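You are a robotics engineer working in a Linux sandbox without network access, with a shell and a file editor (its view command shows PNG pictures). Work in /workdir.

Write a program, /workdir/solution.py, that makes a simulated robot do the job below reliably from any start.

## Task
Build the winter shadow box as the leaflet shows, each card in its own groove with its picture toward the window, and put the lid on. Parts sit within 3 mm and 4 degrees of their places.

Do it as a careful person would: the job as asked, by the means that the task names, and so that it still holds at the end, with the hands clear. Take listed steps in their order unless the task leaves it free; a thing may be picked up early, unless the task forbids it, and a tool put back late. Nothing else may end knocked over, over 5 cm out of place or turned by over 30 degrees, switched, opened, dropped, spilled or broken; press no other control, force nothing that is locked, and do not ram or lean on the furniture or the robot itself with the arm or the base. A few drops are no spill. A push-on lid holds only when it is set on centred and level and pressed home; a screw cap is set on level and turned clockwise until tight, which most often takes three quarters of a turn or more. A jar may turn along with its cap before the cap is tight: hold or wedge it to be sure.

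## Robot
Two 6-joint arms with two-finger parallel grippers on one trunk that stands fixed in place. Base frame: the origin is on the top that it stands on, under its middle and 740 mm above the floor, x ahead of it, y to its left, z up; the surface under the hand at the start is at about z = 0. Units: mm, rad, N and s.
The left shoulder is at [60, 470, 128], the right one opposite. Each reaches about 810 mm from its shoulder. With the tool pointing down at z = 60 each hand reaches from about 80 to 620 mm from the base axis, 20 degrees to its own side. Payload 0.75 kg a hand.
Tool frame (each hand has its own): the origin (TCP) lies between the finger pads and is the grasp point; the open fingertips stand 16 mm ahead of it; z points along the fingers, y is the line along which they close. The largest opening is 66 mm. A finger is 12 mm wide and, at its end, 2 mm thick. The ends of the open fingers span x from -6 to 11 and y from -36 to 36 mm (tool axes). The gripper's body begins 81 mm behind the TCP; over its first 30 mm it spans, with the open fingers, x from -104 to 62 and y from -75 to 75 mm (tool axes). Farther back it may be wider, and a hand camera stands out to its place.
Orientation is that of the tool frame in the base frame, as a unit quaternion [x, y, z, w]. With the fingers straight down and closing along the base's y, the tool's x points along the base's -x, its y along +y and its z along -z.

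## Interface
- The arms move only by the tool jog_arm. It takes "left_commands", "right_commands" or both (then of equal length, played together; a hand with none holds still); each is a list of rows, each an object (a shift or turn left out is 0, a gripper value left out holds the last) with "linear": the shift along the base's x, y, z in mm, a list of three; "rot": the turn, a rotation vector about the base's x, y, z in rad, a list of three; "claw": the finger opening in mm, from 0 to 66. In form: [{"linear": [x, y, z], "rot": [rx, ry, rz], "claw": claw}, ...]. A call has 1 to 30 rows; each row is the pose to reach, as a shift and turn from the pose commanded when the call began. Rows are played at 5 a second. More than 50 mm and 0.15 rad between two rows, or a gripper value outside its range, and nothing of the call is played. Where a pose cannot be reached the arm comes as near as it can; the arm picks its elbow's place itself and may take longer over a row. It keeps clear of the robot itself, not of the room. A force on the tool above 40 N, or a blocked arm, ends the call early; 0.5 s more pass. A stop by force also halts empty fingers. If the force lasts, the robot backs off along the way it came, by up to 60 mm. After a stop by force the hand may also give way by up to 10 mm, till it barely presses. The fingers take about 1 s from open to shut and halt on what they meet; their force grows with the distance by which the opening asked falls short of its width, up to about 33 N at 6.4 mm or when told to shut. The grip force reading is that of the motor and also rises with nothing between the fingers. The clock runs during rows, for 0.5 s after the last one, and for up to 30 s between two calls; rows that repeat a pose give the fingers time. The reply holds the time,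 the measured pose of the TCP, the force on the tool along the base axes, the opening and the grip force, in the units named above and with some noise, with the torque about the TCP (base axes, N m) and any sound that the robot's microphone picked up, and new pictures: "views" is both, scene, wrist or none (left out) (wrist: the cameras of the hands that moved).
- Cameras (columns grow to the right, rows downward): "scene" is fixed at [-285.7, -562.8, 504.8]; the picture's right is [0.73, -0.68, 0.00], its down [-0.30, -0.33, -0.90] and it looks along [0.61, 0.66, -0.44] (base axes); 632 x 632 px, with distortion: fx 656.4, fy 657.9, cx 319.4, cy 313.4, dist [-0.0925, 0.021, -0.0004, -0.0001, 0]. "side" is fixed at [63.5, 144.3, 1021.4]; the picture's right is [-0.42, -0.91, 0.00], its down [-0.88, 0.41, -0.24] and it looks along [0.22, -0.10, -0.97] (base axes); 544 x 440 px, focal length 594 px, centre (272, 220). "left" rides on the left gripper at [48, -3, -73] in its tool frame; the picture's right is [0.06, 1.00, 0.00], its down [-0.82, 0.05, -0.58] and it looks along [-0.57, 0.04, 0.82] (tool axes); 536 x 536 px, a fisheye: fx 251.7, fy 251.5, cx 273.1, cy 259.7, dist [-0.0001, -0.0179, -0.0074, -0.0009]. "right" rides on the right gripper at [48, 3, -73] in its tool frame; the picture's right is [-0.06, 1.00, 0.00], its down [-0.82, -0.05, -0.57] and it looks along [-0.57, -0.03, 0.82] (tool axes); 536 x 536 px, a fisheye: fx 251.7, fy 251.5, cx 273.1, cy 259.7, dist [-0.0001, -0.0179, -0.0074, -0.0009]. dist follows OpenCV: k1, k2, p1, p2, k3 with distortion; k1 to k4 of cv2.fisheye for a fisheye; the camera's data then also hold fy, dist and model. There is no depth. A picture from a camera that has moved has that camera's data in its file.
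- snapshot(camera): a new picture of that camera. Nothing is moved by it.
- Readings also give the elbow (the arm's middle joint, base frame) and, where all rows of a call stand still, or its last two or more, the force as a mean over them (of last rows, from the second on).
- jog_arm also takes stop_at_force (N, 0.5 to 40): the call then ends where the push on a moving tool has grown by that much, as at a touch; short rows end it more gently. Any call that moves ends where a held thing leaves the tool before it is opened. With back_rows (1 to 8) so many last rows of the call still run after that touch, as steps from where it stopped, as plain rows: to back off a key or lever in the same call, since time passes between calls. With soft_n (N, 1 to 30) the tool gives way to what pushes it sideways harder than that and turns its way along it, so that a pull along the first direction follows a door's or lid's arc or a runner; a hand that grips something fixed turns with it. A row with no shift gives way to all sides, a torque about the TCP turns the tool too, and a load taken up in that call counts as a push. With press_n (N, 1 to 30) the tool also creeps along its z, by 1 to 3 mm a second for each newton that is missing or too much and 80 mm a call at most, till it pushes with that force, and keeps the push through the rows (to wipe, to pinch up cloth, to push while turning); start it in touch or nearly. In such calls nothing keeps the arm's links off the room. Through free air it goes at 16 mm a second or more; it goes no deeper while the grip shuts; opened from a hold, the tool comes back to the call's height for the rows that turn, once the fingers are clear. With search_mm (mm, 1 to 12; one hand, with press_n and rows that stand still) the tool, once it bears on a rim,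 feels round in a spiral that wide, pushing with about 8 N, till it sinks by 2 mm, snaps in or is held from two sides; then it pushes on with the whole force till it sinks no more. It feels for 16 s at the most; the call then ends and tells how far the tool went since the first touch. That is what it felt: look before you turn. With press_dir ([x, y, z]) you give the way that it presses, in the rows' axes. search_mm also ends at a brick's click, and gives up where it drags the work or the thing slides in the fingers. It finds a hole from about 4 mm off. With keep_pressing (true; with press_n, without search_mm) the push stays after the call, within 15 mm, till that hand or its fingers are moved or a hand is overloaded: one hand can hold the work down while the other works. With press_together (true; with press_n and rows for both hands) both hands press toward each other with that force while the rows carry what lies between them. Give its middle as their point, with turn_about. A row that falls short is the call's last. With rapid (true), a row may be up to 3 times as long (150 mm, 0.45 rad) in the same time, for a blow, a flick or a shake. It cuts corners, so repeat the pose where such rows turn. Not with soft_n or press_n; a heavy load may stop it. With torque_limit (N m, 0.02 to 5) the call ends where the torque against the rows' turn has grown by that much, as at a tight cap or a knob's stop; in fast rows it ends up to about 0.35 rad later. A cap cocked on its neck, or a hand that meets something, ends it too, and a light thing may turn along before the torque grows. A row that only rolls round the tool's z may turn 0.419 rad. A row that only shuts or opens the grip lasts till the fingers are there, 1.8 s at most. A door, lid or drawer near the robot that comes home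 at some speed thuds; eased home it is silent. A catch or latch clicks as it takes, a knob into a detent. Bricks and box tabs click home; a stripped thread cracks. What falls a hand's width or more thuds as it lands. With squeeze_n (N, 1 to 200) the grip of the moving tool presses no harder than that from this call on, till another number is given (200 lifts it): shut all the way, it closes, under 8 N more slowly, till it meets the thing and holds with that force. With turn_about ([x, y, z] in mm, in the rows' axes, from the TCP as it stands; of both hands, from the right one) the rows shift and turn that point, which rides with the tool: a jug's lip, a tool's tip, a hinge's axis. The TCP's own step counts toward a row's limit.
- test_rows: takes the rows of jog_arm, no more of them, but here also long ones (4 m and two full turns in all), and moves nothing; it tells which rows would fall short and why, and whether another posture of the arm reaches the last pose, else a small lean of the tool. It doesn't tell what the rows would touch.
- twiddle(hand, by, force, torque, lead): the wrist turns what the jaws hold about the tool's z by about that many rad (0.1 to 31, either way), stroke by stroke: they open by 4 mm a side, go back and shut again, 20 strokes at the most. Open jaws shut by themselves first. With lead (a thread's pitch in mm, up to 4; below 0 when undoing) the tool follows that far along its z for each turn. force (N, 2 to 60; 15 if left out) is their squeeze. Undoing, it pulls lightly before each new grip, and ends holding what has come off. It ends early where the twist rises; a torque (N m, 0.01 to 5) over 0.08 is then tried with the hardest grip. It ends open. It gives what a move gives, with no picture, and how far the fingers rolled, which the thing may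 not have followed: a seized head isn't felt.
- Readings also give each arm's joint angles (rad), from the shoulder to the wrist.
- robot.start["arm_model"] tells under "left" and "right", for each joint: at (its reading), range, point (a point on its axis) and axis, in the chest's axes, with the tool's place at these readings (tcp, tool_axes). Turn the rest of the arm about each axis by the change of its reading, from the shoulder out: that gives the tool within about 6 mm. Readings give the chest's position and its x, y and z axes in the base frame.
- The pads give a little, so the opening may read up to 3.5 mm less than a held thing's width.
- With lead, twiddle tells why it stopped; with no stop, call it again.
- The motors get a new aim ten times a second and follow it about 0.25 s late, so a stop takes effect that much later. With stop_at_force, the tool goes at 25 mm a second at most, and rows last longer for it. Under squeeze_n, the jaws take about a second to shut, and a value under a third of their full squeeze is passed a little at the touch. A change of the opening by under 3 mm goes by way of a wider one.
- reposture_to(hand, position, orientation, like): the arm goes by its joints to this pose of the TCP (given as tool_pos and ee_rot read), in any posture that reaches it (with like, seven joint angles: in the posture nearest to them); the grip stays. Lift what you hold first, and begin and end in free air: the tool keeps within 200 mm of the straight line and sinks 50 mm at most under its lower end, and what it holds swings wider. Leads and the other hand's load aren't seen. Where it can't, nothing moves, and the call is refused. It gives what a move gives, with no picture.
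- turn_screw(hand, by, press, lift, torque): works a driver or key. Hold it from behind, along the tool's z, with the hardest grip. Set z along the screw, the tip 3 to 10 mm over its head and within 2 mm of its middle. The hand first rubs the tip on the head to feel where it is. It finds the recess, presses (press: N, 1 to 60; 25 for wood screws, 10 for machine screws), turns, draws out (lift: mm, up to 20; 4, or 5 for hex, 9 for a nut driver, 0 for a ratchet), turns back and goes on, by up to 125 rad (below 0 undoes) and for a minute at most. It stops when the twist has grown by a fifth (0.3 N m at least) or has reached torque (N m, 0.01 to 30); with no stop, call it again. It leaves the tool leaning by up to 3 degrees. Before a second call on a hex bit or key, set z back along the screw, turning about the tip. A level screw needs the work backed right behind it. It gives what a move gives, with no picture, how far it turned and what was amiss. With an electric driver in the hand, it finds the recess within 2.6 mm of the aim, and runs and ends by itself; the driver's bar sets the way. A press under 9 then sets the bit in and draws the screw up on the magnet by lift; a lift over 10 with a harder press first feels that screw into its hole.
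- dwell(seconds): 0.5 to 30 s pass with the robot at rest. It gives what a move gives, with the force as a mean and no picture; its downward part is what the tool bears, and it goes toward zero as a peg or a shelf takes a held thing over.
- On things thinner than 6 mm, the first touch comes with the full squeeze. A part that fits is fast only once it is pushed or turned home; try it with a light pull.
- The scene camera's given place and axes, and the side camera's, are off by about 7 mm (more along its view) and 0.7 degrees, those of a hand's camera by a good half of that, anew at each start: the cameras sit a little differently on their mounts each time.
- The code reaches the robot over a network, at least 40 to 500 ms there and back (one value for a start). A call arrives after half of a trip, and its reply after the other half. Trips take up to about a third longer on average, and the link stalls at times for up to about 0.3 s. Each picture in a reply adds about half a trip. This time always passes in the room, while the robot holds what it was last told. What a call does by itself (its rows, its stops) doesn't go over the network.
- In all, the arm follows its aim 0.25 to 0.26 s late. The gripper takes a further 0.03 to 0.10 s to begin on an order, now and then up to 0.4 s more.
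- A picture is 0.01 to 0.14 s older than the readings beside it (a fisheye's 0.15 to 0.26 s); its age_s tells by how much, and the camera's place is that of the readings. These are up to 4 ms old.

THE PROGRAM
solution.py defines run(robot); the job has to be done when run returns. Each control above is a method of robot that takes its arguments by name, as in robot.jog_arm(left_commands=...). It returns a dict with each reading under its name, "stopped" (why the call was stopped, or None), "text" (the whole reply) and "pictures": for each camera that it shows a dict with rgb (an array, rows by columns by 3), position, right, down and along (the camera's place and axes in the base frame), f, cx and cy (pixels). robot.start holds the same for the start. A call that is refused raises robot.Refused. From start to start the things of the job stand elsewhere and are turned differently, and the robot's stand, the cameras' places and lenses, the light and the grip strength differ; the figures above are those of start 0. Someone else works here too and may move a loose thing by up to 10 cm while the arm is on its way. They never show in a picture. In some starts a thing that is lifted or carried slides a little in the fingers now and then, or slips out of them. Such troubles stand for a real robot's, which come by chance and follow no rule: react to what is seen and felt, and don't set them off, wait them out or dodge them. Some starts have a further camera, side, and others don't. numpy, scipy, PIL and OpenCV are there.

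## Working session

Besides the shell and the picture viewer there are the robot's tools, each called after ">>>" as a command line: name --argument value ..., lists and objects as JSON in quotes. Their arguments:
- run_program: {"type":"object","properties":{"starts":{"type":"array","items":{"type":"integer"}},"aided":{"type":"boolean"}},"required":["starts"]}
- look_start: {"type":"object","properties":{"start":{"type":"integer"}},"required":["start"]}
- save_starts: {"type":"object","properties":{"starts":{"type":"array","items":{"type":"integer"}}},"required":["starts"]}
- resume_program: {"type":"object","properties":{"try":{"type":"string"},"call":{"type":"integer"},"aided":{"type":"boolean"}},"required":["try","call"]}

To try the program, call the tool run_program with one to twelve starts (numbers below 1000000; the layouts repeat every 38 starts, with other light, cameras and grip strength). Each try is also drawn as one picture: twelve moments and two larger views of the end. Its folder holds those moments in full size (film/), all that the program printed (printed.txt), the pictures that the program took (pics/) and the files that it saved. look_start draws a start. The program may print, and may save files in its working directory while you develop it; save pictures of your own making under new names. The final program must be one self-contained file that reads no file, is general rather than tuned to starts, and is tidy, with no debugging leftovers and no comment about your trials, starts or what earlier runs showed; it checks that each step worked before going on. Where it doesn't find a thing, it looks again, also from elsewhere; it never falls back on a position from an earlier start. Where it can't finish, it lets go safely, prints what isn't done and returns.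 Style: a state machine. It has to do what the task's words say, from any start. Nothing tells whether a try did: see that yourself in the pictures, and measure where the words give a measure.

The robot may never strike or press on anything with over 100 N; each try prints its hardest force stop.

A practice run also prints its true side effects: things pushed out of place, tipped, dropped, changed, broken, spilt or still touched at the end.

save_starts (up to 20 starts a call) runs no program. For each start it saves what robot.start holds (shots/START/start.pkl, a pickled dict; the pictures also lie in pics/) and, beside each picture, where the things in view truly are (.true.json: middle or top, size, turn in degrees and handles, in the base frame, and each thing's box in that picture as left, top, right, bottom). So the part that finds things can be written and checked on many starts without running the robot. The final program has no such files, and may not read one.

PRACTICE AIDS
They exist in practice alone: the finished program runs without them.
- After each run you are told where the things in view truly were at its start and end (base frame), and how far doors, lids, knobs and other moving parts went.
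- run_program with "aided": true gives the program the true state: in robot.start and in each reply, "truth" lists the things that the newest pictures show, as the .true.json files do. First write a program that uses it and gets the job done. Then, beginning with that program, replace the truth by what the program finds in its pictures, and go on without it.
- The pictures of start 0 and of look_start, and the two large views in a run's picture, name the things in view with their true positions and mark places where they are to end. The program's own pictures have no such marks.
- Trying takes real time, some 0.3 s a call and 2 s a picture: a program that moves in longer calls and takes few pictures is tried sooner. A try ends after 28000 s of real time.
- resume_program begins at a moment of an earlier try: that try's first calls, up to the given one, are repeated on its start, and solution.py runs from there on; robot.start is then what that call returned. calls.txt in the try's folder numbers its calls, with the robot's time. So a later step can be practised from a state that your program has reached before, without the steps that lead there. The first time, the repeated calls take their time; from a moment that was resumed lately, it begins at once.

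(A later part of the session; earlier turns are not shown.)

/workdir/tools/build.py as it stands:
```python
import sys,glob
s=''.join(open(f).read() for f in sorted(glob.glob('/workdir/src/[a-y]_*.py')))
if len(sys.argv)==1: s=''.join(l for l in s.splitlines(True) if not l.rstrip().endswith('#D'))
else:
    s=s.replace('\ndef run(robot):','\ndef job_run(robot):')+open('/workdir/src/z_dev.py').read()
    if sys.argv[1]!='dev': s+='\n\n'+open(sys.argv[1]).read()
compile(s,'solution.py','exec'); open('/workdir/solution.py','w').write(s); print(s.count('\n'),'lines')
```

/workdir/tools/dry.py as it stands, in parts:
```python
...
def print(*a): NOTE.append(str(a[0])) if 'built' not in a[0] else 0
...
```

```bash
cd /workdir && for s in 76 62 70; do echo "#### $s"; grep -E "SWIVEL|TWIST|lowered|back_out|in hand|setback|no case" runs/032_start$s/trace.txt | grep -v "lid in" | awk '/TWIST/{c=6} /SWIVEL/{c=2} /back_out|setback|no case/{print; next} c>0{print; c--}' | cut -c1-90 | head -42; done; echo; echo "#### 57"; awk '/== pick_card 4/{p=1} p' runs/032_start57/trace.txt | cut -c1-170 | head -48
```

```text
#### 76
  SWIVEL 55
  in hand [ 14.23  -0.25 -29.1   -0.   -54.6   -0.22]
  TWIST 3 Grip(end=1, tilt=0, offset=32, depth=14)
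  lowered 92 [ 1.17 -0.01 -1.64  0.01 -0.23 -0.04] [-4.8  7.2 -3.7]
  lowered 75 [ 1.98  2.55 -8.55  1.06 -1.05  0.1 ] [ 1.3 -1.4 17.4]
  lowered 45 [ 3.09 -0.13 -1.4   0.23 -0.61  0.2 ] [-0.1 -4.8  6.6]
  lowered 6.944107034792651 [ 3.22  0.23 -1.64  0.43 -0.74  0.27] [ 0.8 -6.1  7.2]
  in hand [-1.35 -0.61 -0.25  0.48  0.04 -0.19]
  TWIST 5 Grip(end=-1, tilt=np.float64(0.24645580907037404), offset=np.float64(31.10246954
  lowered 92 [-0.65  0.17 -0.83  0.23  0.08  0.07] [  4.5 -12.1   2.5]
  lowered 75 [  1.56   1.37 -13.31   0.99  -1.01   0.04] [  4.4 -12.5  14. ]
  lowered 75 [ 1.39  1.13 -2.8   0.47 -0.17  0.02] [  6.9 -12.1   5.9]
  lowered 45 [-0.31  2.54 -3.01  0.55 -0.09 -0.2 ] [ 1.8 -1.7  8.6]
  lowered 5 [-2.05  2.12 -1.22  0.24  0.62 -0.22] [3.2 0.7 5.4]
  SWIVEL 35
  in hand [  1.95  -0.85 -21.68   0.84 -34.6   -0.3 ]
  TWIST -4 Grip(end=1, tilt=np.float64(33.86406089440885), offset=np.float64(35.5975001561
  lowered 92 [-0.3   1.08  0.33  0.08 -0.08 -0.21] [-6.9  8.7 -3.2]
  lowered 75 [-1.61  1.56 -1.57  0.11 -0.2  -0.56] [0.3 2.8 7. ]
  lowered 45 [-1.99  0.71  0.02  0.32  0.09 -0.03] [1.7 1.1 6.2]
  lowered 14.18989233637275 [-2.54  1.77  0.16  0.29  0.17 -0.2 ] [3.1 3.3 5.4]
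  in hand [-1.58 -0.73  0.08 -0.3  -0.23  0.06]
  TWIST 4 Grip(end=-1, tilt=np.float64(-10.121834195381533), offset=np.float64(47.57117582
  lowered 92 [-0.72  0.64  0.4   0.07 -0.25 -0.14] [  8.2 -16.7   7. ]
  lowered 75 [-0.62  1.01 -8.55  0.67 -0.68 -0.15] [ 4.8 -9.1  6.8]
  lowered 45 [  6.66   3.54 -20.39   1.66  -2.71  -0.19] [ 1.2 -0.1 22. ]
  lowered 45 [  6.52   3.26 -15.06   1.28  -2.09  -0.04] [ 4.5 -5.4 24.4]
  lowered 45 [-0.58  0.84  0.16  0.26 -0.3  -0.16] [ 4.1 -3.3  5.1]
  TWIST 6 Grip(end=1, tilt=0, offset=32, depth=14)
  lowered 92 [ 1.85  0.14 -1.62 -0.02 -0.    0.3 ] [-6.   7.4 -5.1]
  lowered 75 [ -0.03   6.2  -14.15   1.51  -1.1   -0.35] [ 3.2 -0.7 23.8]
  lowered 75 [ -2.24   4.54 -15.32   1.6   -1.    -0.26] [ 5.6 -6.3 13.8]
  lowered 75 [ -4.85   6.05 -16.55   1.69  -1.06  -0.34] [ 3.8 -3.3 13.2]
  lowered 75 [ -6.95   6.11 -16.97   1.56  -0.98  -0.71] [ 4.6 -2.  16.3]
== back_out 7
  no case: 0.71 moved 68
  no case: 0.81 moved 69
setback: the case is not where it was
#### 62
  TWIST 3 Grip(end=-1, tilt=0, offset=32, depth=14)
  lowered 92 [-1.08  0.05 -0.12 -0.16  0.13  0.14] [  2.4 -11.7   5.6]
  lowered 75 [-1.81 -0.87 -7.57 -1.09  0.03  0.06] [ 1.5 -6.3  6.7]
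  lowered 45 [-2.02 -1.11 -3.69 -0.63 -0.05  0.44] [-2.1 -0.9 10.4]
  lowered 6.982145069359007 [-2.48 -0.23 -0.3  -0.08  0.25  0.38] [-3.  -0.9  5.7]
  TWIST 5 Grip(end=-1, tilt=20, offset=20, depth=14)
  lowered 92 [-1.86 -0.03 -2.15  0.03  0.32  0.3 ] [  4.8 -10.3   4. ]
  lowered 75 [ -1.94  -2.58 -11.03  -1.36  -0.2    0.27] [ 3.4 -6.2 13.2]
  lowered 75 [-0.65  1.9  -3.84  0.27  0.26 -0.17] [ 1.1 -2.5 17.4]
  lowered 45 [-2.06  2.17 -0.44  0.58  0.43  0.05] [-2.5  3.   6.6]
  lowered 5 [-1.26  0.56 -0.41  0.3   0.18 -0.1 ] [-2.3  1.7  7.2]
  TWIST -4 Grip(end=1, tilt=0, offset=32, depth=14)
  lowered 92 [-0.53  0.51  0.88  0.12  0.02  0.25] [-0.8 -1.5  5.8]
  lowered 75 [-4.66 -0.91 -2.05 -0.22  0.47  0.06] [-3.9 -0.5 10.1]
  lowered 45 [-2.93  0.21  0.98  0.26  0.29  0.31] [-4.8 -0.3  5.8]
  lowered 11.379416593289022 [-3.32  0.09  1.07  0.14  0.42  0.33] [-4.  -0.5  5.9]
  SWIVEL 35
  in hand [-4.14 -0.69 -8.19  0.25 41.06  0.35]
  TWIST 4 Grip(end=-1, tilt=15, offset=20, depth=14)
  lowered 92 [-1.17 -0.27 -0.39  0.14  0.01 -0.05] [ 4.8 -8.8  3.8]
  lowered 75 [-1.65 -1.86 -6.78 -1.07  0.    0.15] [ 3.3 -6.8 10.5]
  lowered 45 [-4.06 -0.4  -0.49  0.15  0.43  0.37] [-2.4  0.3  5.4]
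  lowered 6.682113355818842 [-3.88 -0.43 -0.95 -0.09  0.44  0.47] [-3.1 -0.4  6.4]
  TWIST 6 Grip(end=-1, tilt=0, offset=32, depth=14)
  lowered 92 [-1.91 -0.91 -0.57 -0.27  0.38 -0.18] [ 3.7 -9.2  4.6]
  lowered 75 [  2.2   -4.15 -13.28  -2.4   -0.83  -0.37] [ 3.4 -4.3 20.5]
  lowered 75 [  6.8   -6.17 -12.31  -2.31  -1.31   0.52] [ 2.1 -3.4 35.2]
  lowered 75 [  7.67  -4.71 -11.01  -2.21  -1.46   0.62] [ 2.8 -5.1 37.3]
  lowered 75 [  7.41  -6.48 -11.89  -2.19  -1.26   0.13] [ 1.8 -4.9 36.1]
== back_out 7
  no case: 0.69 moved 51
setback: the case is not where it was
#### 70
  TWIST 3 Grip(end=1, tilt=15, offset=20, depth=14)
  lowered 92 [ 1.27  1.71 -0.07  0.41 -0.14 -0.27] [0.1 0.  4.4]
  lowered 75 [ 1.95 -0.76 -7.9  -0.39 -0.63 -0.1 ] [ 0.6 -5.2 13.3]
  lowered 45 [ 5.    0.71 -3.15 -0.43 -0.5  -0.43] [1.9 0.4 2.8]
  lowered 8.734663077024038 [ 4.05 -0.39 -3.41 -0.4  -0.82  0.02] [ 4.2 -4.5  5.6]
  in hand [ 0.59  0.46 -0.45  0.02  0.33  0.15]
  TWIST 5 Grip(end=1, tilt=np.float64(-0.6195208754986926), offset=np.float64(30.916270548
  lowered 92 [ 1.58  0.29 -0.79 -0.18 -0.27 -0.24] [ 1.7 -3.1  7. ]
  lowered 75 [  0.65  -3.75 -14.3   -1.36  -0.86  -0.04] [ 1.3 -6.9 22.1]
  lowered 75 [ -7.22  -3.36 -11.77  -0.96   0.18   0.31] [ 1.6 -8.9 10.5]
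  lowered 75 [-1.79 -0.48 -0.58  0.14  0.14  0.13] [  9.1 -12.7   5.3]
  lowered 45 [ 0.3  -0.53 -7.27 -0.37 -0.29 -0.08] [ 8.2 -8.7  8.5]
  SWIVEL 50
  in hand [ 11.77  -0.04 -28.05   0.67 -50.12  -0.1 ]
  TWIST -4 Grip(end=1, tilt=np.float64(0.22735925722353056), offset=np.float64(33.83551291
  lowered 92 [-0.25 -0.34 -2.65 -0.14  0.02  0.11] [ 1.6 -1.8  5.4]
  lowered 75 [-2.89 -1.88 -6.86 -0.47 -0.04  0.48] [-0.8 -2.7 10. ]
  lowered 45 [-2.01 -1.08 -3.04 -0.36 -0.16  0.36] [-0.3 -2.   6.6]
  lowered 10.823015751263029 [-3.04 -1.91 -3.83 -0.35 -0.03  0.23] [-1.5 -1.1  6.5]
  SWIVEL 50
  in hand [-14.84  -1.09 -30.23  -0.34  50.22   0.47]
  TWIST 4 Grip(end=-1, tilt=10, offset=25, depth=14)
  lowered 92 [-1.31 -0.05  0.59 -0.11  0.17  0.16] [ 13.9 -12.4   6.2]
  lowered 75 [-1.23 -1.43 -7.64 -1.07 -0.28  0.14] [10.  -9.8  9.6]
  lowered 45 [ -1.67  -3.79 -17.36  -1.68  -0.81   0.14] [-1.  -0.9 22.7]
  lowered 45 [-3.38  1.02  1.08 -0.12  0.28  0.53] [-2.4 -1.2  3.8]
  lowered 5 [-3.85  0.65 -0.64  0.07  0.39  0.9 ] [-1.6 -0.8  6.3]
  TWIST 6 Grip(end=1, tilt=0, offset=32, depth=14)
  lowered 92 [ 1.8  -0.01 -0.63 -0.12 -0.32 -0.35] [0.4 0.7 4.5]
  lowered 75 [  0.2   -5.31 -14.44  -1.71  -0.88   0.47] [-0.3 -4.7 24.3]
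  lowered 75 [ -5.88  -3.01 -15.32  -1.72  -0.39   0.39] [-1.5 -5.4 14.6]
  lowered 75 [ -5.72  -3.36 -13.21  -1.61  -0.25   0.53] [ 0.6 -5.4 14.1]
  lowered 75 [-1.98  0.63 -2.6  -0.17 -0.08  0.17] [ 5.2 -7.9  6. ]
== back_out 7

#### 57
== pick_card 4
   village [('left', 1, 0, 32, 14)]
  pic64 l rack 0.76 miss [-0.08 -0.76  0.38  0.21  0.01  0.04] sur 0 at [238.7 300.3   0.3] -102.0 [ 0.   0.2 -1.3  0. ]
  pic65 l rack 0.85 miss [-0.35 -1.   -0.03  0.36 -0.08  0.04] sur 2 at [238.6 300.3   0.3] -102.0 [ 0.  -1.7 -0.9  0. ]
  width 1.2 [-1.33 -0.13  1.35  0.18 -0.02  0.29]
  SWIVEL 60
== carry_card 4
== approach_case 4
  pic66 l case 0.67 miss [-0.79 -0.15 -0.32 -0.02  0.13 -0.15] sur 1 at [156.3  95.7  -0.8] 136.7 
  corner None 0.0
== inspect_card 4
  pic67 r case 0.69 miss [-0.26 -0.04 -0.29  0.01  0.05 -0.12] sur 0 at [156.3  95.6  -0.8] 136.6 
  load fit 0.67 53 15
  in hand [ 15.94   0.82 -30.51   0.83 -59.46   0.32]
  grip [ 1.   59.79 33.95 14.39] corner [-16 -14]
== carry_card 4
== hand_over 4
  load fit 0.74 57 9
  width 1.4 [ 0.58  0.26  0.01  0.48 -0.01 -0.07]
== carry_card 4
== approach_case 4
  pic70 r case 0.71 miss [ 0.66  0.14  0.18  0.2   0.06 -0.03] sur 1 at [156.3  95.7  -0.8] 136.6 
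  corner [-2  0] inf
== inspect_card 4
  pic71 l case 0.81 miss [-0.56  1.86 -0.29 -0.19 -0.04  0.15] sur 5 at [156.2  95.4  -0.5] 136.7 
  load fit 0.78 95 9
  in hand [ 1.07 -0.48 -2.1  -0.48  0.14 -0.08]
  grip [-1.   20.13 46.64 12.02] corner [0 3]
== carry_card 4
== approach_case 4
  pic73 r case 0.72 miss [-0.12 -0.72 -0.04  0.    0.07 -0.13] sur 5 at [156.3  95.5  -0.5] 136.7 
  corner [0 3] 1.5
  pic74 r case 0.75 miss [0.13 0.24 0.63 0.2  0.09 0.1 ] sur 3 at [156.3  95.6  -0.4] 136.7 
  corner [1 4] 1.5
== touch_wall 4
  pic75 r case 0.72 miss [-0.09 -0.35  0.27  0.1   0.06 -0.17] sur 1 at [156.6  95.8  -0.4] 136.5 
  corner [1 4] 1.5
  beyond 0.5 pushed 0.1
== aim_card 4
  aim [ 0.15 -1.2  -4.28  0.26  0.21  0.13]
  pic76 r case 0.74 miss [-0.01 -0.12  0.17  0.01 -0.05 -0.01] sur 0 at [156.7  95.8  -0.4] 136.5 
  corner [1 3] 1.5
  beyond -0.1 pushed 0.0
  aim [ 0.06  0.22 -0.14 -0.44  0.03  0.11]
== enter_card 4
  TWIST -4 Grip(end=-1, tilt=np.float64(20.130908073376506), offset=np.float64(46.64373035813567), depth=np.float64(12.020782609328393))
  lowered 92 [ 0.89 -0.51 -3.96 -0.08  0.18  0.02] [1.3 4.9 4.5]
== lower_card 4
```

```bash
cd /workdir && awk '/== pick_card 4/{p=1} p' runs/032_start57/trace.txt | cut -c1-150 | sed -n '49,75p'
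```

```text
  lowered 75 [  0.9    2.04 -15.35   0.98   0.9    0.06] [ 6.5 17.1 11.9]
setback: the right arm cannot reach
== recover 4
== choose 4
== carry_card 4
== approach_case 4
  pic78 r case 0.72 miss [ 0.5  -0.79 -0.43 -0.02  0.02  0.59] sur 9 at [156.8  96.1  -0.4] 136.8 
setback: the right arm cannot reach
== recover 4
== choose 4
== carry_card 4
== approach_case 4
  pic79 r case 0.72 miss [ 0.21  0.15  0.    0.06 -0.04  0.06] sur 1 at [156.7  96.1  -0.4] 136.8 
setback: the right arm cannot reach
== recover 4
== choose 4
== carry_card 4
== approach_case 4
  pic80 r case 0.72 miss [-0.07  0.41  0.06  0.12  0.01  0.04] sur 3 at [156.7  96.1  -0.4] 136.8 
setback: the right arm cannot reach
== recover 4
== choose 4
== carry_card 4
== approach_case 4
  pic81 r case 0.72 miss [-0.18  0.16  0.03  0.08 -0.01  0.08] sur 1 at [156.7  96.   -0.4] 136.8 
setback: the right arm cannot reach
== recover 4
```

```bash
cd /workdir && python3 tools/build.py && grep -nE '#D|dev_|traceback|shout' solution.py; awk 'length>120' solution.py | head; cp solution.py v/solution_033.py; cp -r src src_old8
```

```text
2128 lines
```

>>> run_program --starts '[87,88,89,90,91,92,93,94,95,96,97,98]'

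```text
start 87: the program ran to its end; ended at 673 s after 309 calls; force stops 0; side effects: none; picture: runs/033_start87/film.png
truly, at the start (base frame, mm): shadow box case middle [248.0, 101.0, 67.0], turned -144.0 degrees; foil card middle [373.0, 326.0, 61.0], turned -76.0 degrees; sky card middle [245.0, -82.0, 61.0], turned -87.0 degrees; mountain card middle [257.0, 297.0, 61.0], turned -76.0 degrees; forest card middle [325.0, -78.0, 61.0], turned -87.0 degrees; village card middle [334.0, 317.0, 61.0], turned -76.0 degrees; snowman card middle [205.0, -84.0, 61.0], turned -87.0 degrees; tree card middle [285.0, -80.0, 61.0], turned -87.0 degrees; arch card middle [295.0, 307.0, 61.0], turned -76.0 degrees; shadow box lid middle [266.0, -257.0, 17.0], turned 176.0 degrees; slotted rack middle [263.0, -81.0, 10.0], turned -87.0 degrees; slotted rack middle [316.0, 312.0, 10.0], turned -76.0 degrees; leaflet middle [560.0, 98.0, 131.0], turned -86.0 degrees; lock bar middle [337.0, -374.0, 10.0], turned -90.0 degrees; letter u block middle [222.0, -381.0, 12.0], turned -93.0 degrees
truly, at the end (base frame, mm): shadow box case middle [150.0, 116.0, 66.0], turned -155.0 degrees; foil card middle [166.0, 81.0, 74.0], turned -155.0 degrees; sky card middle [161.0, 91.0, 74.0], turned -155.0 degrees; mountain card middle [157.0, 101.0, 74.0], turned -155.0 degrees; forest card middle [152.0, 111.0, 74.0], turned -155.0 degrees; village card middle [148.0, 122.0, 74.0], turned -155.0 degrees; snowman card middle [143.0, 132.0, 74.0], turned -155.0 degrees; tree card middle [138.0, 141.0, 74.0], turned -155.0 degrees; arch card middle [134.0, 152.0, 74.0], turned -155.0 degrees; shadow box lid middle [149.0, 115.0, 144.0], turned -155.0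 degrees; letter i block middle [220.0, -504.0, 12.0], turned -90.0 degrees; letter e block middle [301.0, -500.0, 12.0], turned -92.0 degrees; letter r block middle [222.0, -443.0, 12.0], turned -97.0 degrees; spacing block middle [297.0, -443.0, 9.0], turned -95.0 degrees; letter u block middle [222.0, -381.0, 12.0], turned -93.0 degrees; letter h block middle [377.0, -501.0, 12.0], turned -91.0 degrees
setback: the case is not where it was
The shadow box is built and closed.

start 88: the program ran to its end; ended at 848 s after 386 calls; force stops 0; side effects: none; picture: runs/033_start88/film.png
truly, at the start (base frame, mm): shadow box case middle [312.0, 143.0, 67.0], turned 11.0 degrees; foil card middle [382.0, 346.0, 61.0], turned -85.0 degrees; sky card middle [200.0, -22.0, 61.0], turned -91.0 degrees; mountain card middle [263.0, 336.0, 61.0], turned -85.0 degrees; forest card middle [280.0, -23.0, 61.0], turned -91.0 degrees; village card middle [342.0, 343.0, 61.0], turned -85.0 degrees; snowman card middle [161.0, -21.0, 61.0], turned -91.0 degrees; tree card middle [241.0, -22.0, 61.0], turned -91.0 degrees; arch card middle [302.0, 339.0, 61.0], turned -85.0 degrees; shadow box lid middle [250.0, -201.0, 17.0], turned 93.0 degrees; letter e block middle [301.0, -450.0, 12.0], turned -92.0 degrees; letter h block middle [377.0, -451.0, 12.0], turned -91.0 degrees; letter i block middle [220.0, -454.0, 12.0], turned -90.0 degrees; spacing block middle [297.0, -393.0, 9.0], turned -95.0 degrees; letter e block middle [376.0, -392.0, 12.0], turned -87.0 degrees; letter r block middle [222.0, -393.0, 12.0], turned -97.0 degrees
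truly, at the end (base frame, mm): shadow box case middle [312.0, 145.0, 67.0], turned 9.0 degrees; foil card middle [307.0, 183.0, 75.0], turned 9.0 degrees; sky card middle [308.0, 172.0, 75.0], turned 9.0 degrees; mountain card middle [309.0, 161.0, 75.0], turned 9.0 degrees; forest card middle [311.0, 151.0, 75.0], turned 9.0 degrees; village card middle [312.0, 140.0, 75.0], turned 9.0 degrees; snowman card middle [314.0, 129.0, 75.0], turned 9.0 degrees; tree card middle [316.0, 118.0, 75.0], turned 9.0 degrees; arch card middle [318.0, 107.0, 75.0], turned 9.0 degrees; shadow box lid middle [312.0, 145.0, 145.0], turned -172.0 degrees; letter i block middle [220.0, -454.0, 12.0], turned -90.0 degrees; letter e block middle [301.0, -450.0, 12.0], turned -92.0 degrees; letter r block middle [222.0, -393.0, 12.0], turned -97.0 degrees; steel chase middle [262.0, -610.0, 8.0], turned -90.0 degrees; spacing block middle [297.0, -393.0, 9.0], turned -95.0 degrees; letter h block middle [377.0, -451.0, 12.0], turned -91.0 degrees
setback: the lid is not home
The shadow box is built and closed.

start 89: the program ran to its end; ended at 628 s after 313 calls; force stops 0; side effects: none; picture: runs/033_start89/film.png
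truly, at the start (base frame, mm): shadow box case middle [163.0, 87.0, 66.0], turned -12.0 degrees; foil card middle [392.0, 238.0, 61.0], turned -130.0 degrees; sky card middle [239.0, -99.0, 61.0], turned -82.0 degrees; mountain card middle [300.0, 314.0, 61.0], turned -130.0 degrees; forest card middle [318.0, -89.0, 61.0], turned -82.0 degrees; village card middle [362.0, 263.0, 61.0], turned -130.0 degrees; snowman card middle [199.0, -104.0, 61.0], turned -82.0 degrees; tree card middle [279.0, -94.0, 61.0], turned -82.0 degrees; arch card middle [331.0, 289.0, 61.0], turned -130.0 degrees; shadow box lid middle [482.0, -252.0, 16.0], turned 152.0 degrees; slotted rack middle [257.0, -97.0, 10.0], turned -82.0 degrees; slotted rack middle [347.0, 275.0, 10.0], turned -130.0 degrees; leaflet middle [571.0, 86.0, 131.0], turned -90.0 degrees; lock bar middle [337.0, -374.0, 10.0], turned -90.0 degrees; letter u block middle [222.0, -381.0, 12.0], turned -93.0 degrees; letter e block middle [376.0, -442.0, 12.0], turned -87.0 degrees
truly, at the end (base frame, mm): shadow box case middle [162.0, 86.0, 66.0], turned -12.0 degrees; foil card middle [170.0, 124.0, 74.0], turned -12.0 degrees; sky card middle [168.0, 114.0, 74.0], turned -12.0 degrees; mountain card middle [165.0, 102.0, 74.0], turned -12.0 degrees; forest card middle [164.0, 92.0, 74.0], turned -12.0 degrees; village card middle [161.0, 81.0, 74.0], turned -12.0 degrees; snowman card middle [159.0, 70.0, 74.0], turned -12.0 degrees; tree card middle [157.0, 59.0, 74.0], turned -12.0 degrees; arch card middle [154.0, 49.0, 74.0], turned -12.0 degrees; shadow box lid middle [162.0, 87.0, 144.0], turned 168.0 degrees; letter i block middle [220.0, -504.0, 12.0], turned -90.0 degrees; letter e block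 middle [302.0, -500.0, 12.0], turned -92.0 degrees; letter r block middle [222.0, -443.0, 12.0], turned -97.0 degrees; spacing block middle [297.0, -443.0, 9.0], turned -95.0 degrees; letter h block middle [377.0, -501.0, 12.0], turned -91.0 degrees; letter u block middle [222.0, -381.0, 12.0], turned -93.0 degrees
The shadow box is built and closed.

start 90: the program ran to its end; ended at 894 s after 395 calls; force stops 0; side effects: none; picture: runs/033_start90/film.png
truly, at the start (base frame, mm): shadow box case middle [380.0, 144.0, 67.0], turned 130.0 degrees; foil card middle [290.0, 376.0, 61.0], turned -67.0 degrees; sky card middle [313.0, -37.0, 61.0], turned -90.0 degrees; mountain card middle [179.0, 330.0, 61.0], turned -67.0 degrees; forest card middle [393.0, -37.0, 61.0], turned -90.0 degrees; village card middle [253.0, 361.0, 61.0], turned -67.0 degrees; snowman card middle [274.0, -37.0, 61.0], turned -90.0 degrees; tree card middle [354.0, -37.0, 61.0], turned -90.0 degrees; arch card middle [216.0, 345.0, 61.0], turned -67.0 degrees; shadow box lid middle [338.0, -189.0, 17.0], turned -179.0 degrees; slotted rack middle [332.0, -37.0, 10.0], turned -90.0 degrees; slotted rack middle [236.0, 354.0, 10.0], turned -67.0 degrees; leaflet middle [609.0, 110.0, 131.0], turned -93.0 degrees; lock bar middle [387.0, -324.0, 10.0], turned -90.0 degrees; letter u block middle [272.0, -331.0, 12.0], turned -93.0 degrees; spacing block middle [347.0, -393.0, 9.0], turned -95.0 degrees
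truly, at the end (base frame, mm): shadow box case middle [377.0, 147.0, 67.0], turned 130.0 degrees; foil card middle [348.0, 122.0, 75.0], turned 130.0 degrees; sky card middle [356.0, 129.0, 75.0], turned 130.0 degrees; mountain card middle [365.0, 136.0, 75.0], turned 130.0 degrees; forest card middle [373.0, 143.0, 75.0], turned 130.0 degrees; village card middle [382.0, 150.0, 75.0], turned 130.0 degrees; snowman card middle [390.0, 158.0, 75.0], turned 130.0 degrees; tree card middle [398.0, 165.0, 75.0], turned 130.0 degrees; arch card middle [406.0, 172.0, 75.0], turned 130.0 degrees; shadow box lid middle [378.0, 147.0, 145.0], turned -50.0 degrees; letter i block middle [270.0, -454.0, 12.0], turned -90.0 degrees; letter e block middle [352.0, -450.0, 12.0], turned -92.0 degrees; letter r block middle [272.0, -393.0, 12.0], turned -97.0 degrees; steel chase middle [312.0, -610.0, 8.0], turned -90.0 degrees; slotted rack middle [236.0, 354.0, 10.0], turned -67.0 degrees; spacing block middle [347.0, -393.0, 9.0], turned -95.0 degrees
The shadow box is built and closed.

start 91: the program ran to its end; ended at 611 s after 296 calls; force stops 0; side effects: none; picture: runs/033_start91/film.png
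truly, at the start (base frame, mm): shadow box case middle [174.0, 96.0, 66.0], turned -175.0 degrees; foil card middle [248.0, 303.0, 61.0], turned -88.0 degrees; sky card middle [184.0, -93.0, 61.0], turned -77.0 degrees; mountain card middle [128.0, 300.0, 61.0], turned -88.0 degrees; forest card middle [262.0, -75.0, 61.0], turned -77.0 degrees; village card middle [208.0, 302.0, 61.0], turned -88.0 degrees; snowman card middle [145.0, -102.0, 61.0], turned -77.0 degrees; tree card middle [223.0, -84.0, 61.0], turned -77.0 degrees; arch card middle [168.0, 301.0, 61.0], turned -88.0 degrees; shadow box lid middle [330.0, -262.0, 17.0], turned -167.0 degrees; slotted rack middle [202.0, -89.0, 10.0], turned -77.0 degrees; leaflet middle [561.0, 120.0, 131.0], turned -86.0 degrees; slotted rack middle [189.0, 302.0, 10.0], turned -88.0 degrees; lock bar middle [337.0, -374.0, 10.0], turned -90.0 degrees; letter u block middle [222.0, -381.0, 12.0], turned -93.0 degrees; letter e block middle [376.0, -442.0, 12.0], turned -87.0 degrees
truly, at the end (base frame, mm): shadow box case middle [174.0, 97.0, 66.0], turned -176.0 degrees; foil card middle [177.0, 59.0, 74.0], turned -176.0 degrees; sky card middle [176.0, 70.0, 74.0], turned -176.0 degrees; mountain card middle [175.0, 81.0, 74.0], turned -176.0 degrees; forest card middle [175.0, 92.0, 74.0], turned -176.0 degrees; village card middle [174.0, 103.0, 74.0], turned -176.0 degrees; snowman card middle [173.0, 114.0, 74.0], turned -176.0 degrees; tree card middle [173.0, 124.0, 74.0], turned -176.0 degrees; arch card middle [171.0, 136.0, 74.0], turned -176.0 degrees; shadow box lid middle [174.0, 97.0, 144.0], turned -176.0 degrees; letter i block middle [220.0, -504.0, 12.0], turned -90.0 degrees; letter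 e block middle [302.0, -500.0, 12.0], turned -92.0 degrees; letter r block middle [222.0, -443.0, 12.0], turned -97.0 degrees; spacing block middle [297.0, -443.0, 9.0], turned -95.0 degrees; letter h block middle [377.0, -501.0, 12.0], turned -91.0 degrees; letter u block middle [222.0, -381.0, 12.0], turned -93.0 degrees
The shadow box is built and closed.

start 92: the program ran to its end; ended at 559 s after 289 calls; force stops 0; side effects: none; picture: runs/033_start92/film.png
truly, at the start (base frame, mm): shadow box case middle [219.0, 270.0, 67.0], turned -11.0 degrees; foil card middle [320.0, 468.0, 61.0], turned -72.0 degrees; sky card middle [281.0, 46.0, 61.0], turned -59.0 degrees; mountain card middle [207.0, 430.0, 61.0], turned -72.0 degrees; forest card middle [349.0, 87.0, 61.0], turned -59.0 degrees; village card middle [282.0, 456.0, 61.0], turned -72.0 degrees; snowman card middle [246.0, 26.0, 61.0], turned -59.0 degrees; tree card middle [315.0, 67.0, 61.0], turned -59.0 degrees; arch card middle [246.0, 444.0, 61.0], turned -72.0 degrees; shadow box lid middle [280.0, -127.0, 17.0], turned -176.0 degrees; leaflet middle [526.0, -510.0, 131.0], turned -90.0 degrees; slotted rack middle [265.0, 450.0, 10.0], turned -72.0 degrees; spacing bar middle [329.0, -510.0, 8.0], turned -90.0 degrees; letter h block middle [327.0, -351.0, 12.0], turned -91.0 degrees; leaflet middle [519.0, 276.0, 131.0], turned -88.0 degrees; letter e block middle [251.0, -350.0, 12.0], turned -92.0 degrees
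truly, at the end (base frame, mm): shadow box case middle [220.0, 273.0, 67.0], turned -12.0 degrees; foil card middle [228.0, 310.0, 75.0], turned -12.0 degrees; sky card middle [226.0, 300.0, 75.0], turned -12.0 degrees; mountain card middle [224.0, 289.0, 75.0], turned -12.0 degrees; forest card middle [221.0, 278.0, 75.0], turned -12.0 degrees; village card middle [218.0, 268.0, 75.0], turned -12.0 degrees; snowman card middle [216.0, 257.0, 75.0], turned -12.0 degrees; tree card middle [213.0, 246.0, 75.0], turned -12.0 degrees; arch card middle [211.0, 235.0, 75.0], turned -12.0 degrees; shadow box lid middle [220.0, 272.0, 145.0], turned -12.0 degrees; steel chase middle [212.0, -510.0, 8.0], turned -90.0 degrees; slotted rack middle [264.0, 450.0, 10.0], turned -72.0 degrees; spacing bar middle [329.0, -510.0, 8.0], turned -90.0 degrees; letter e block middle [251.0, -350.0, 12.0], turned -92.0 degrees; letter i block middle [170.0, -354.0, 12.0], turned -90.0 degrees; letter h block middle [327.0, -351.0, 12.0], turned -91.0 degrees
The shadow box is built and closed.

start 93: the program ran to its end; ended at 648 s after 305 calls; force stops 0; side effects: none; picture: runs/033_start93/film.png
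truly, at the start (base frame, mm): shadow box case middle [191.0, 138.0, 66.0], turned -4.0 degrees; foil card middle [270.0, 310.0, 61.0], turned -82.0 degrees; sky card middle [363.0, 24.0, 61.0], turned -91.0 degrees; mountain card middle [151.0, 294.0, 61.0], turned -82.0 degrees; forest card middle [443.0, 23.0, 61.0], turned -91.0 degrees; village card middle [230.0, 304.0, 61.0], turned -82.0 degrees; snowman card middle [323.0, 24.0, 61.0], turned -91.0 degrees; tree card middle [403.0, 23.0, 61.0], turned -91.0 degrees; arch card middle [190.0, 299.0, 61.0], turned -82.0 degrees; shadow box lid middle [171.0, -146.0, 17.0], turned -18.0 degrees; slotted rack middle [212.0, 302.0, 10.0], turned -82.0 degrees; letter e block middle [301.0, -450.0, 12.0], turned -92.0 degrees; letter h block middle [377.0, -451.0, 12.0], turned -91.0 degrees; letter i block middle [220.0, -454.0, 12.0], turned -90.0 degrees; spacing block middle [297.0, -393.0, 9.0], turned -95.0 degrees; leaflet middle [576.0, 144.0, 131.0], turned -91.0 degrees
truly, at the end (base frame, mm): shadow box case middle [191.0, 137.0, 66.0], turned -3.0 degrees; foil card middle [193.0, 175.0, 74.0], turned -3.0 degrees; sky card middle [192.0, 165.0, 74.0], turned -3.0 degrees; mountain card middle [191.0, 153.0, 74.0], turned -3.0 degrees; forest card middle [191.0, 143.0, 74.0], turned -3.0 degrees; village card middle [190.0, 131.0, 74.0], turned -3.0 degrees; snowman card middle [189.0, 121.0, 74.0], turned -3.0 degrees; tree card middle [189.0, 110.0, 74.0], turned -3.0 degrees; arch card middle [189.0, 99.0, 74.0], turned -3.0 degrees; shadow box lid middle [190.0, 137.0, 144.0], turned -3.0 degrees; letter i block middle [220.0, -454.0, 12.0], turned -90.0 degrees; letter e block middle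 [301.0, -450.0, 12.0], turned -92.0 degrees; letter r block middle [222.0, -393.0, 12.0], turned -97.0 degrees; spacing block middle [297.0, -393.0, 9.0], turned -95.0 degrees; steel chase middle [262.0, -610.0, 8.0], turned -90.0 degrees; letter h block middle [377.0, -451.0, 12.0], turned -91.0 degrees
The shadow box is built and closed.

start 94: the program ran to its end; ended at 1012 s after 441 calls; force stops 0; side effects: none; picture: runs/033_start94/film.png
truly, at the start (base frame, mm): shadow box case middle [359.0, 134.0, 67.0], turned 100.0 degrees; foil card middle [371.0, 375.0, 61.0], turned -69.0 degrees; sky card middle [306.0, -45.0, 61.0], turned -90.0 degrees; mountain card middle [259.0, 333.0, 61.0], turned -69.0 degrees; forest card middle [386.0, -45.0, 61.0], turned -90.0 degrees; village card middle [334.0, 361.0, 61.0], turned -69.0 degrees; snowman card middle [266.0, -45.0, 61.0], turned -90.0 degrees; tree card middle [346.0, -45.0, 61.0], turned -90.0 degrees; arch card middle [296.0, 347.0, 61.0], turned -69.0 degrees; shadow box lid middle [379.0, -209.0, 17.0], turned 12.0 degrees; slotted rack middle [324.0, -45.0, 10.0], turned -90.0 degrees; slotted rack middle [316.0, 355.0, 10.0], turned -69.0 degrees; leaflet middle [550.0, 209.0, 131.0], turned -91.0 degrees; lock bar middle [337.0, -324.0, 10.0], turned -90.0 degrees; letter u block middle [222.0, -331.0, 12.0], turned -93.0 degrees
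truly, at the end (base frame, mm): shadow box case middle [360.0, 138.0, 67.0], turned 104.0 degrees; foil card middle [323.0, 129.0, 75.0], turned 104.0 degrees; sky card middle [334.0, 131.0, 75.0], turned 104.0 degrees; mountain card middle [344.0, 134.0, 75.0], turned 104.0 degrees; forest card middle [355.0, 137.0, 75.0], turned 104.0 degrees; village card middle [366.0, 140.0, 75.0], turned 104.0 degrees; snowman card middle [376.0, 141.0, 75.0], turned 104.0 degrees; tree card middle [387.0, 145.0, 75.0], turned 104.0 degrees; arch card middle [398.0, 147.0, 75.0], turned 104.0 degrees; shadow box lid middle [360.0, 138.0, 145.0], turned -76.0 degrees; letter i block middle [220.0, -454.0, 12.0], turned -90.0 degrees; letter e block middle [302.0, -450.0, 12.0], turned -92.0 degrees; letter r block middle [222.0, -393.0, 12.0], turned -97.0 degrees; steel chase middle [262.0, -610.0, 8.0], turned -90.0 degrees; spacing block middle [297.0, -393.0, 9.0], turned -95.0 degrees; letter h block middle [377.0, -451.0, 12.0], turned -91.0 degrees
The shadow box is built and closed.

start 95: the program ran to its end; ended at 593 s after 287 calls; force stops 0; side effects: none; picture: runs/033_start95/film.png
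truly, at the start (base frame, mm): shadow box case middle [159.0, 95.0, 66.0], turned 138.0 degrees; foil card middle [301.0, 287.0, 61.0], turned -102.0 degrees; sky card middle [355.0, 34.0, 61.0], turned -88.0 degrees; mountain card middle [183.0, 312.0, 61.0], turned -102.0 degrees; forest card middle [435.0, 37.0, 61.0], turned -88.0 degrees; village card middle [262.0, 295.0, 61.0], turned -102.0 degrees; snowman card middle [316.0, 32.0, 61.0], turned -88.0 degrees; tree card middle [396.0, 36.0, 61.0], turned -88.0 degrees; arch card middle [222.0, 304.0, 61.0], turned -102.0 degrees; shadow box lid middle [162.0, -247.0, 17.0], turned -4.0 degrees; slotted rack middle [374.0, 35.0, 10.0], turned -88.0 degrees; slotted rack middle [244.0, 299.0, 10.0], turned -102.0 degrees; leaflet middle [577.0, 116.0, 131.0], turned -91.0 degrees; lock bar middle [337.0, -374.0, 10.0], turned -90.0 degrees; letter u block middle [222.0, -381.0, 12.0], turned -93.0 degrees
truly, at the end (base frame, mm): shadow box case middle [160.0, 95.0, 66.0], turned 137.0 degrees; foil card middle [134.0, 66.0, 74.0], turned 137.0 degrees; sky card middle [141.0, 74.0, 74.0], turned 137.0 degrees; mountain card middle [149.0, 83.0, 74.0], turned 137.0 degrees; forest card middle [157.0, 91.0, 74.0], turned 137.0 degrees; village card middle [163.0, 99.0, 74.0], turned 137.0 degrees; snowman card middle [171.0, 107.0, 74.0], turned 137.0 degrees; tree card middle [178.0, 115.0, 74.0], turned 137.0 degrees; arch card middle [186.0, 123.0, 74.0], turned 137.0 degrees; shadow box lid middle [159.0, 95.0, 144.0], turned -42.0 degrees; letter i block middle [220.0, -504.0, 12.0], turned -90.0 degrees; letter e block middle [302.0, -500.0, 12.0], turned -92.0 degrees; letter r block middle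 [222.0, -443.0, 12.0], turned -97.0 degrees; spacing block middle [297.0, -443.0, 9.0], turned -95.0 degrees; letter h block middle [377.0, -501.0, 12.0], turned -91.0 degrees; letter u block middle [222.0, -381.0, 12.0], turned -93.0 degrees
The shadow box is built and closed.

start 96: the program ran to its end; ended at 633 s after 309 calls; force stops 0; side effects: none; picture: runs/033_start96/film.png
truly, at the start (base frame, mm): shadow box case middle [304.0, 115.0, 67.0], turned 12.0 degrees; foil card middle [258.0, 327.0, 61.0], turned -70.0 degrees; sky card middle [199.0, -65.0, 61.0], turned -115.0 degrees; mountain card middle [145.0, 286.0, 61.0], turned -70.0 degrees; forest card middle [272.0, -99.0, 61.0], turned -115.0 degrees; village card middle [220.0, 313.0, 61.0], turned -70.0 degrees; snowman card middle [163.0, -48.0, 61.0], turned -115.0 degrees; tree card middle [236.0, -82.0, 61.0], turned -115.0 degrees; arch card middle [182.0, 299.0, 61.0], turned -70.0 degrees; shadow box lid middle [394.0, -258.0, 17.0], turned 88.0 degrees; leaflet middle [565.0, -17.0, 131.0], turned -90.0 degrees; slotted rack middle [216.0, -73.0, 10.0], turned -115.0 degrees; slotted rack middle [203.0, 307.0, 10.0], turned -70.0 degrees; lock bar middle [337.0, -374.0, 10.0], turned -90.0 degrees; letter u block middle [222.0, -381.0, 12.0], turned -93.0 degrees; letter e block middle [376.0, -442.0, 12.0], turned -87.0 degrees
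truly, at the end (base frame, mm): shadow box case middle [303.0, 114.0, 67.0], turned 11.0 degrees; foil card middle [296.0, 152.0, 75.0], turned 11.0 degrees; sky card middle [298.0, 141.0, 75.0], turned 11.0 degrees; mountain card middle [300.0, 130.0, 75.0], turned 11.0 degrees; forest card middle [301.0, 119.0, 75.0], turned 11.0 degrees; village card middle [304.0, 108.0, 75.0], turned 11.0 degrees; snowman card middle [306.0, 98.0, 75.0], turned 11.0 degrees; tree card middle [307.0, 87.0, 75.0], turned 11.0 degrees; arch card middle [310.0, 76.0, 75.0], turned 11.0 degrees; shadow box lid middle [303.0, 114.0, 145.0], turned 11.0 degrees; letter i block middle [220.0, -504.0, 12.0], turned -90.0 degrees; letter e block middle [301.0, -500.0, 12.0], turned -92.0 degrees; letter r block middle [222.0, -443.0, 12.0], turned -97.0 degrees; spacing block middle [297.0, -443.0, 9.0], turned -95.0 degrees; letter u block middle [222.0, -381.0, 12.0], turned -93.0 degrees; letter h block middle [377.0, -501.0, 12.0], turned -91.0 degrees
The shadow box is built and closed.

start 97: the program ran to its end; ended at 697 s after 309 calls; force stops 0; side effects: none; picture: runs/033_start97/film.png
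truly, at the start (base frame, mm): shadow box case middle [164.0, 121.0, 66.0], turned -171.0 degrees; foil card middle [263.0, 288.0, 61.0], turned -115.0 degrees; sky card middle [242.0, -61.0, 61.0], turned -103.0 degrees; mountain card middle [154.0, 338.0, 61.0], turned -115.0 degrees; forest card middle [320.0, -79.0, 61.0], turned -103.0 degrees; village card middle [227.0, 305.0, 61.0], turned -115.0 degrees; snowman card middle [203.0, -53.0, 61.0], turned -103.0 degrees; tree card middle [281.0, -70.0, 61.0], turned -103.0 degrees; arch card middle [190.0, 321.0, 61.0], turned -115.0 degrees; shadow box lid middle [323.0, -250.0, 17.0], turned -97.0 degrees; slotted rack middle [260.0, -65.0, 10.0], turned -103.0 degrees; slotted rack middle [210.0, 312.0, 10.0], turned -115.0 degrees; leaflet middle [558.0, 107.0, 131.0], turned -90.0 degrees; lock bar middle [337.0, -374.0, 10.0], turned -90.0 degrees; letter u block middle [222.0, -381.0, 12.0], turned -93.0 degrees
truly, at the end (base frame, mm): shadow box case middle [164.0, 121.0, 66.0], turned -171.0 degrees; foil card middle [170.0, 84.0, 74.0], turned -171.0 degrees; sky card middle [168.0, 94.0, 74.0], turned -171.0 degrees; mountain card middle [167.0, 105.0, 74.0], turned -171.0 degrees; forest card middle [165.0, 116.0, 74.0], turned -171.0 degrees; village card middle [163.0, 127.0, 74.0], turned -171.0 degrees; snowman card middle [162.0, 138.0, 74.0], turned -171.0 degrees; tree card middle [160.0, 148.0, 74.0], turned -171.0 degrees; arch card middle [158.0, 159.0, 74.0], turned -171.0 degrees; shadow box lid middle [163.0, 121.0, 144.0], turned 9.0 degrees; letter i block middle [220.0, -504.0, 12.0], turned -90.0 degrees; letter r block middle [222.0, -443.0, 12.0], turned -97.0 degrees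; letter e block middle [302.0, -500.0, 12.0], turned -92.0 degrees; spacing block middle [297.0, -443.0, 9.0], turned -95.0 degrees; letter u block middle [222.0, -381.0, 12.0], turned -93.0 degrees; letter h block middle [377.0, -501.0, 12.0], turned -91.0 degrees
The shadow box is built and closed.

start 98: the program ran to its end; ended at 709 s after 362 calls; force stops 0; side effects: none; picture: runs/033_start98/film.png
truly, at the start (base frame, mm): shadow box case middle [272.0, 93.0, 67.0], turned -173.0 degrees; foil card middle [320.0, 343.0, 61.0], turned -56.0 degrees; sky card middle [197.0, -102.0, 61.0], turned -85.0 degrees; mountain card middle [220.0, 277.0, 61.0], turned -56.0 degrees; forest card middle [277.0, -95.0, 61.0], turned -85.0 degrees; village card middle [287.0, 321.0, 61.0], turned -56.0 degrees; snowman card middle [157.0, -105.0, 61.0], turned -85.0 degrees; tree card middle [237.0, -98.0, 61.0], turned -85.0 degrees; arch card middle [253.0, 299.0, 61.0], turned -56.0 degrees; shadow box lid middle [391.0, -267.0, 17.0], turned 1.0 degrees; slotted rack middle [215.0, -100.0, 10.0], turned -85.0 degrees; slotted rack middle [271.0, 311.0, 10.0], turned -56.0 degrees; leaflet middle [567.0, 60.0, 131.0], turned -92.0 degrees; lock bar middle [337.0, -374.0, 10.0], turned -90.0 degrees; letter u block middle [222.0, -381.0, 12.0], turned -93.0 degrees; letter e block middle [376.0, -442.0, 12.0], turned -87.0 degrees
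truly, at the end (base frame, mm): shadow box case middle [273.0, 93.0, 67.0], turned -173.0 degrees; foil card middle [278.0, 55.0, 75.0], turned -173.0 degrees; sky card middle [277.0, 66.0, 75.0], turned -173.0 degrees; mountain card middle [275.0, 77.0, 75.0], turned -173.0 degrees; forest card middle [275.0, 87.0, 75.0], turned -173.0 degrees; village card middle [273.0, 99.0, 75.0], turned -173.0 degrees; snowman card middle [272.0, 110.0, 75.0], turned -173.0 degrees; tree card middle [270.0, 121.0, 75.0], turned -173.0 degrees; arch card middle [269.0, 132.0, 75.0], turned -174.0 degrees; shadow box lid middle [274.0, 93.0, 145.0], turned 6.0 degrees; letter i block middle [220.0, -504.0, 12.0], turned -90.0 degrees; letter e block middle [302.0, -500.0, 12.0], turned -92.0 degrees; letter r block middle [222.0, -443.0, 12.0], turned -97.0 degrees; spacing block middle [297.0, -443.0, 9.0], turned -95.0 degrees; letter u block middle [222.0, -381.0, 12.0], turned -93.0 degrees; letter h block middle [377.0, -501.0, 12.0], turned -91.0 degrees
The shadow box is built and closed.
```

```bash
cd /workdir && cmp solution.py v/solution_033.py && echo same; ls runs/033_start87 | head; ls runs/033_start87/pics | wc -l; cat tools/pv.py; cat runs/033_start87/printed.txt; ls runs/033_start88/pics | tail -30 | tr '\n' ' '
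```

```text
same
calls.txt
film
film.png
pics
printed.txt
solution.py
194
"""pv.py cols scale RUN n,n,n|a-b : montage of a run's own pictures"""
import sys,glob,cv2,numpy as np,os
cols,sc,run=int(sys.argv[1]),float(sys.argv[2]),sys.argv[3]
fs=sorted(glob.glob(f'/workdir/runs/{run}/pics/*.png'))
T={int(l.split()[0]):l.split()[1] for l in open(f'/workdir/runs/{run}/calls.txt')}
sel=[]
for part in sys.argv[4].split(','):
    a,b=(part.split('-')*2)[:2] if '-' in part else (part,part)
    sel+=[f for f in fs if int(a)<=int(os.path.basename(f)[:3])<=int(b)]
ims=[]
for f in sel:
    im=cv2.imread(f); im=cv2.resize(im,(int(536*sc),)*2,interpolation=cv2.INTER_AREA)
    n=int(os.path.basename(f)[:3])
    cv2.putText(im,f'{os.path.basename(f)[:5]} {T.get(n,"")}s',(3,14),0,0.5,(0,255,255),1); ims.append(im)
while len(ims)%cols: ims.append(np.zeros_like(ims[0]))
cv2.imwrite('/workdir/v/a.png',np.vstack([np.hstack(ims[i:i+cols]) for i in range(0,len(ims),cols)]))
print(len(sel))
setback: the case is not where it was
The shadow box is built and closed.
376_left.json 376_left.png 378_left.json 378_left.png 383_left.json 383_left.png 389_left.json 389_left.png 392_left.json 392_left.png 394_left.json 394_left.png 396_left.json 396_left.png 404_left.json 404_left.png 410_left.json 410_left.png 412_left.json 412_left.png 414_left.json 414_left.png 421_left.json 421_left.png 423_left.json 423_left.png 430_left.json 430_left.png 435_left.json 435_left.png 
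```

View /workdir/runs/033_start87/film.png

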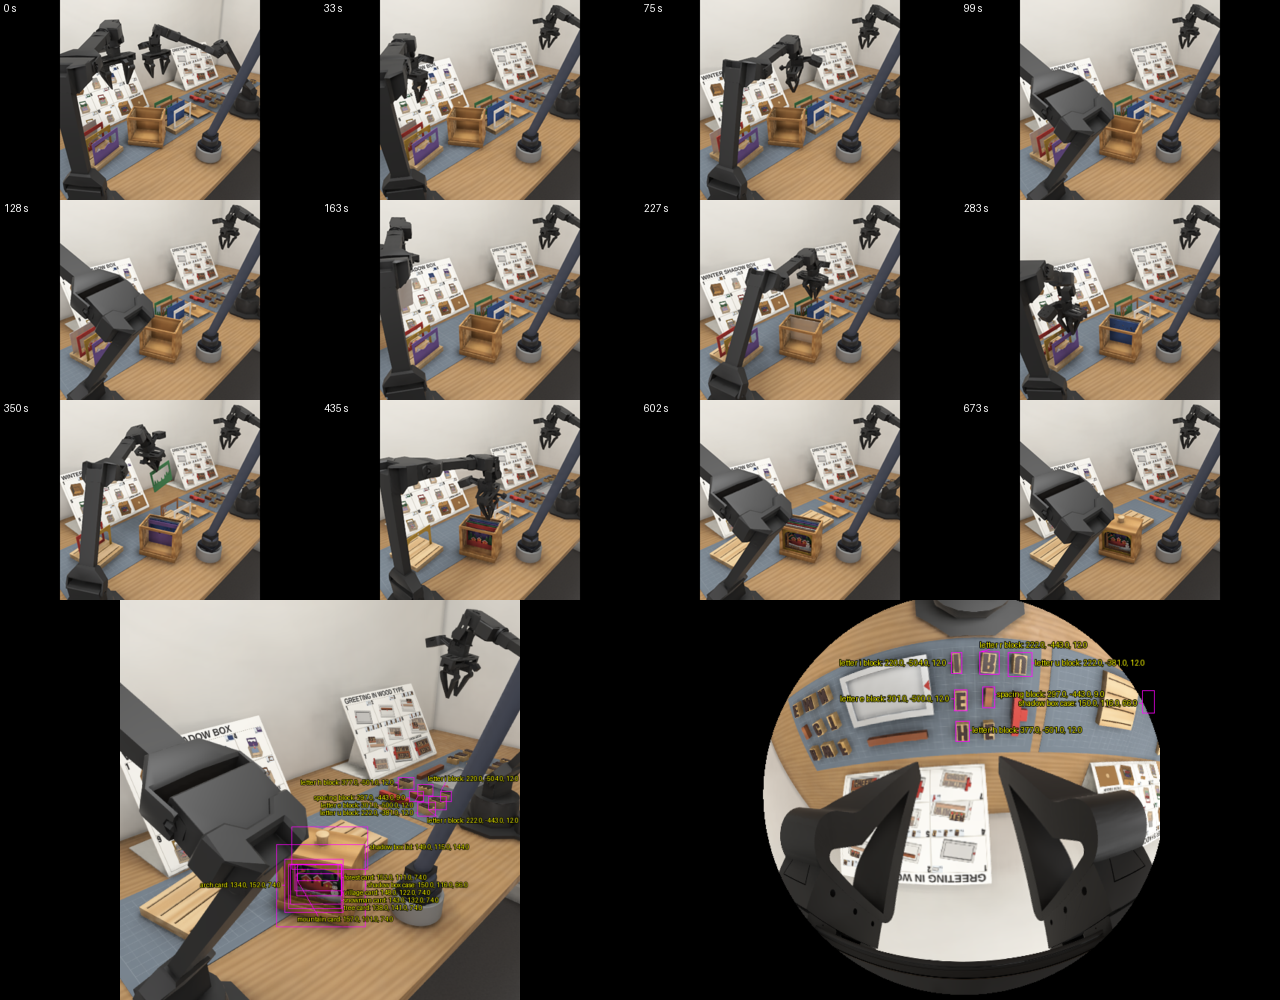

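```bash
cd /workdir && python3 - <<'EOF'
import json,glob,os
T={int(l.split()[0]):l.split()[1] for l in open('runs/033_start87/calls.txt')}
for f in sorted(glob.glob('runs/033_start87/pics/*.json'))[:26]:
    d=json.load(open(f)); print(os.path.basename(f), [round(x) for x in d['position']], end=' | ')
print()
EOF
sed -n 1,3p runs/033_start87/calls.txt | cut -c1-200; tail -62 runs/033_start88/calls.txt | cut -c1-60 | awk 'NR%4==0' | tr '\n' ';'; python3 tools/pv.py 5 0.48 033_start88 366-436
```

```text
000_left.json [243, 200, 358] | 000_right.json [302, -59, 322] | 000_scene.json [-334, 601, 546] | 000_side.json [-133, 286, 1334] | 002_left.json [243, 200, 364] | 004_right.json [303, -58, 326] | 008_left.json [280, 214, 408] | 011_left.json [238, 123, 334] | 013_left.json [280, 222, 411] | 016_left.json [275, 401, 412] | 019_left.json [309, 342, 321] | 021_left.json [275, 400, 411] | 024_left.json [248, 104, 398] | 027_left.json [274, -29, 318] | 031_right.json [284, -207, 397] | 034_right.json [263, -278, 251] | 039_left.json [311, 66, 300] | 041_left.json [206, 207, 306] | 044_left.json [191, 305, 260] | 048_left.json [134, -28, 256] | 053_right.json [215, 64, 319] | 057_left.json [213, 202, 396] | 060_left.json [139, 139, 334] | 064_right.json [130, 78, 318] | 067_right.json [257, -70, 310] | 071_left.json [394, 254, 238] | 
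1 0.9 s reposture_to
2 1.9 s jog_arm
3 3.2 s reposture_to
328 709.2 s jog_arm;332 715.6 s jog_arm;336 726.4 s jog_arm;340 734.4 s jog_arm;344 748.0 s jog_arm;348 757.7 s jog_arm;352 764.7 s jog_arm;356 775.9 s jog_arm;360 787.4 s jog_arm;364 798.6 s jog_arm;368 805.9 s jog_arm;372 819.3 s jog_arm;376 825.2 s jog_arm;380 835.6 s jog_arm;384 842.6 s jog_arm;17
```

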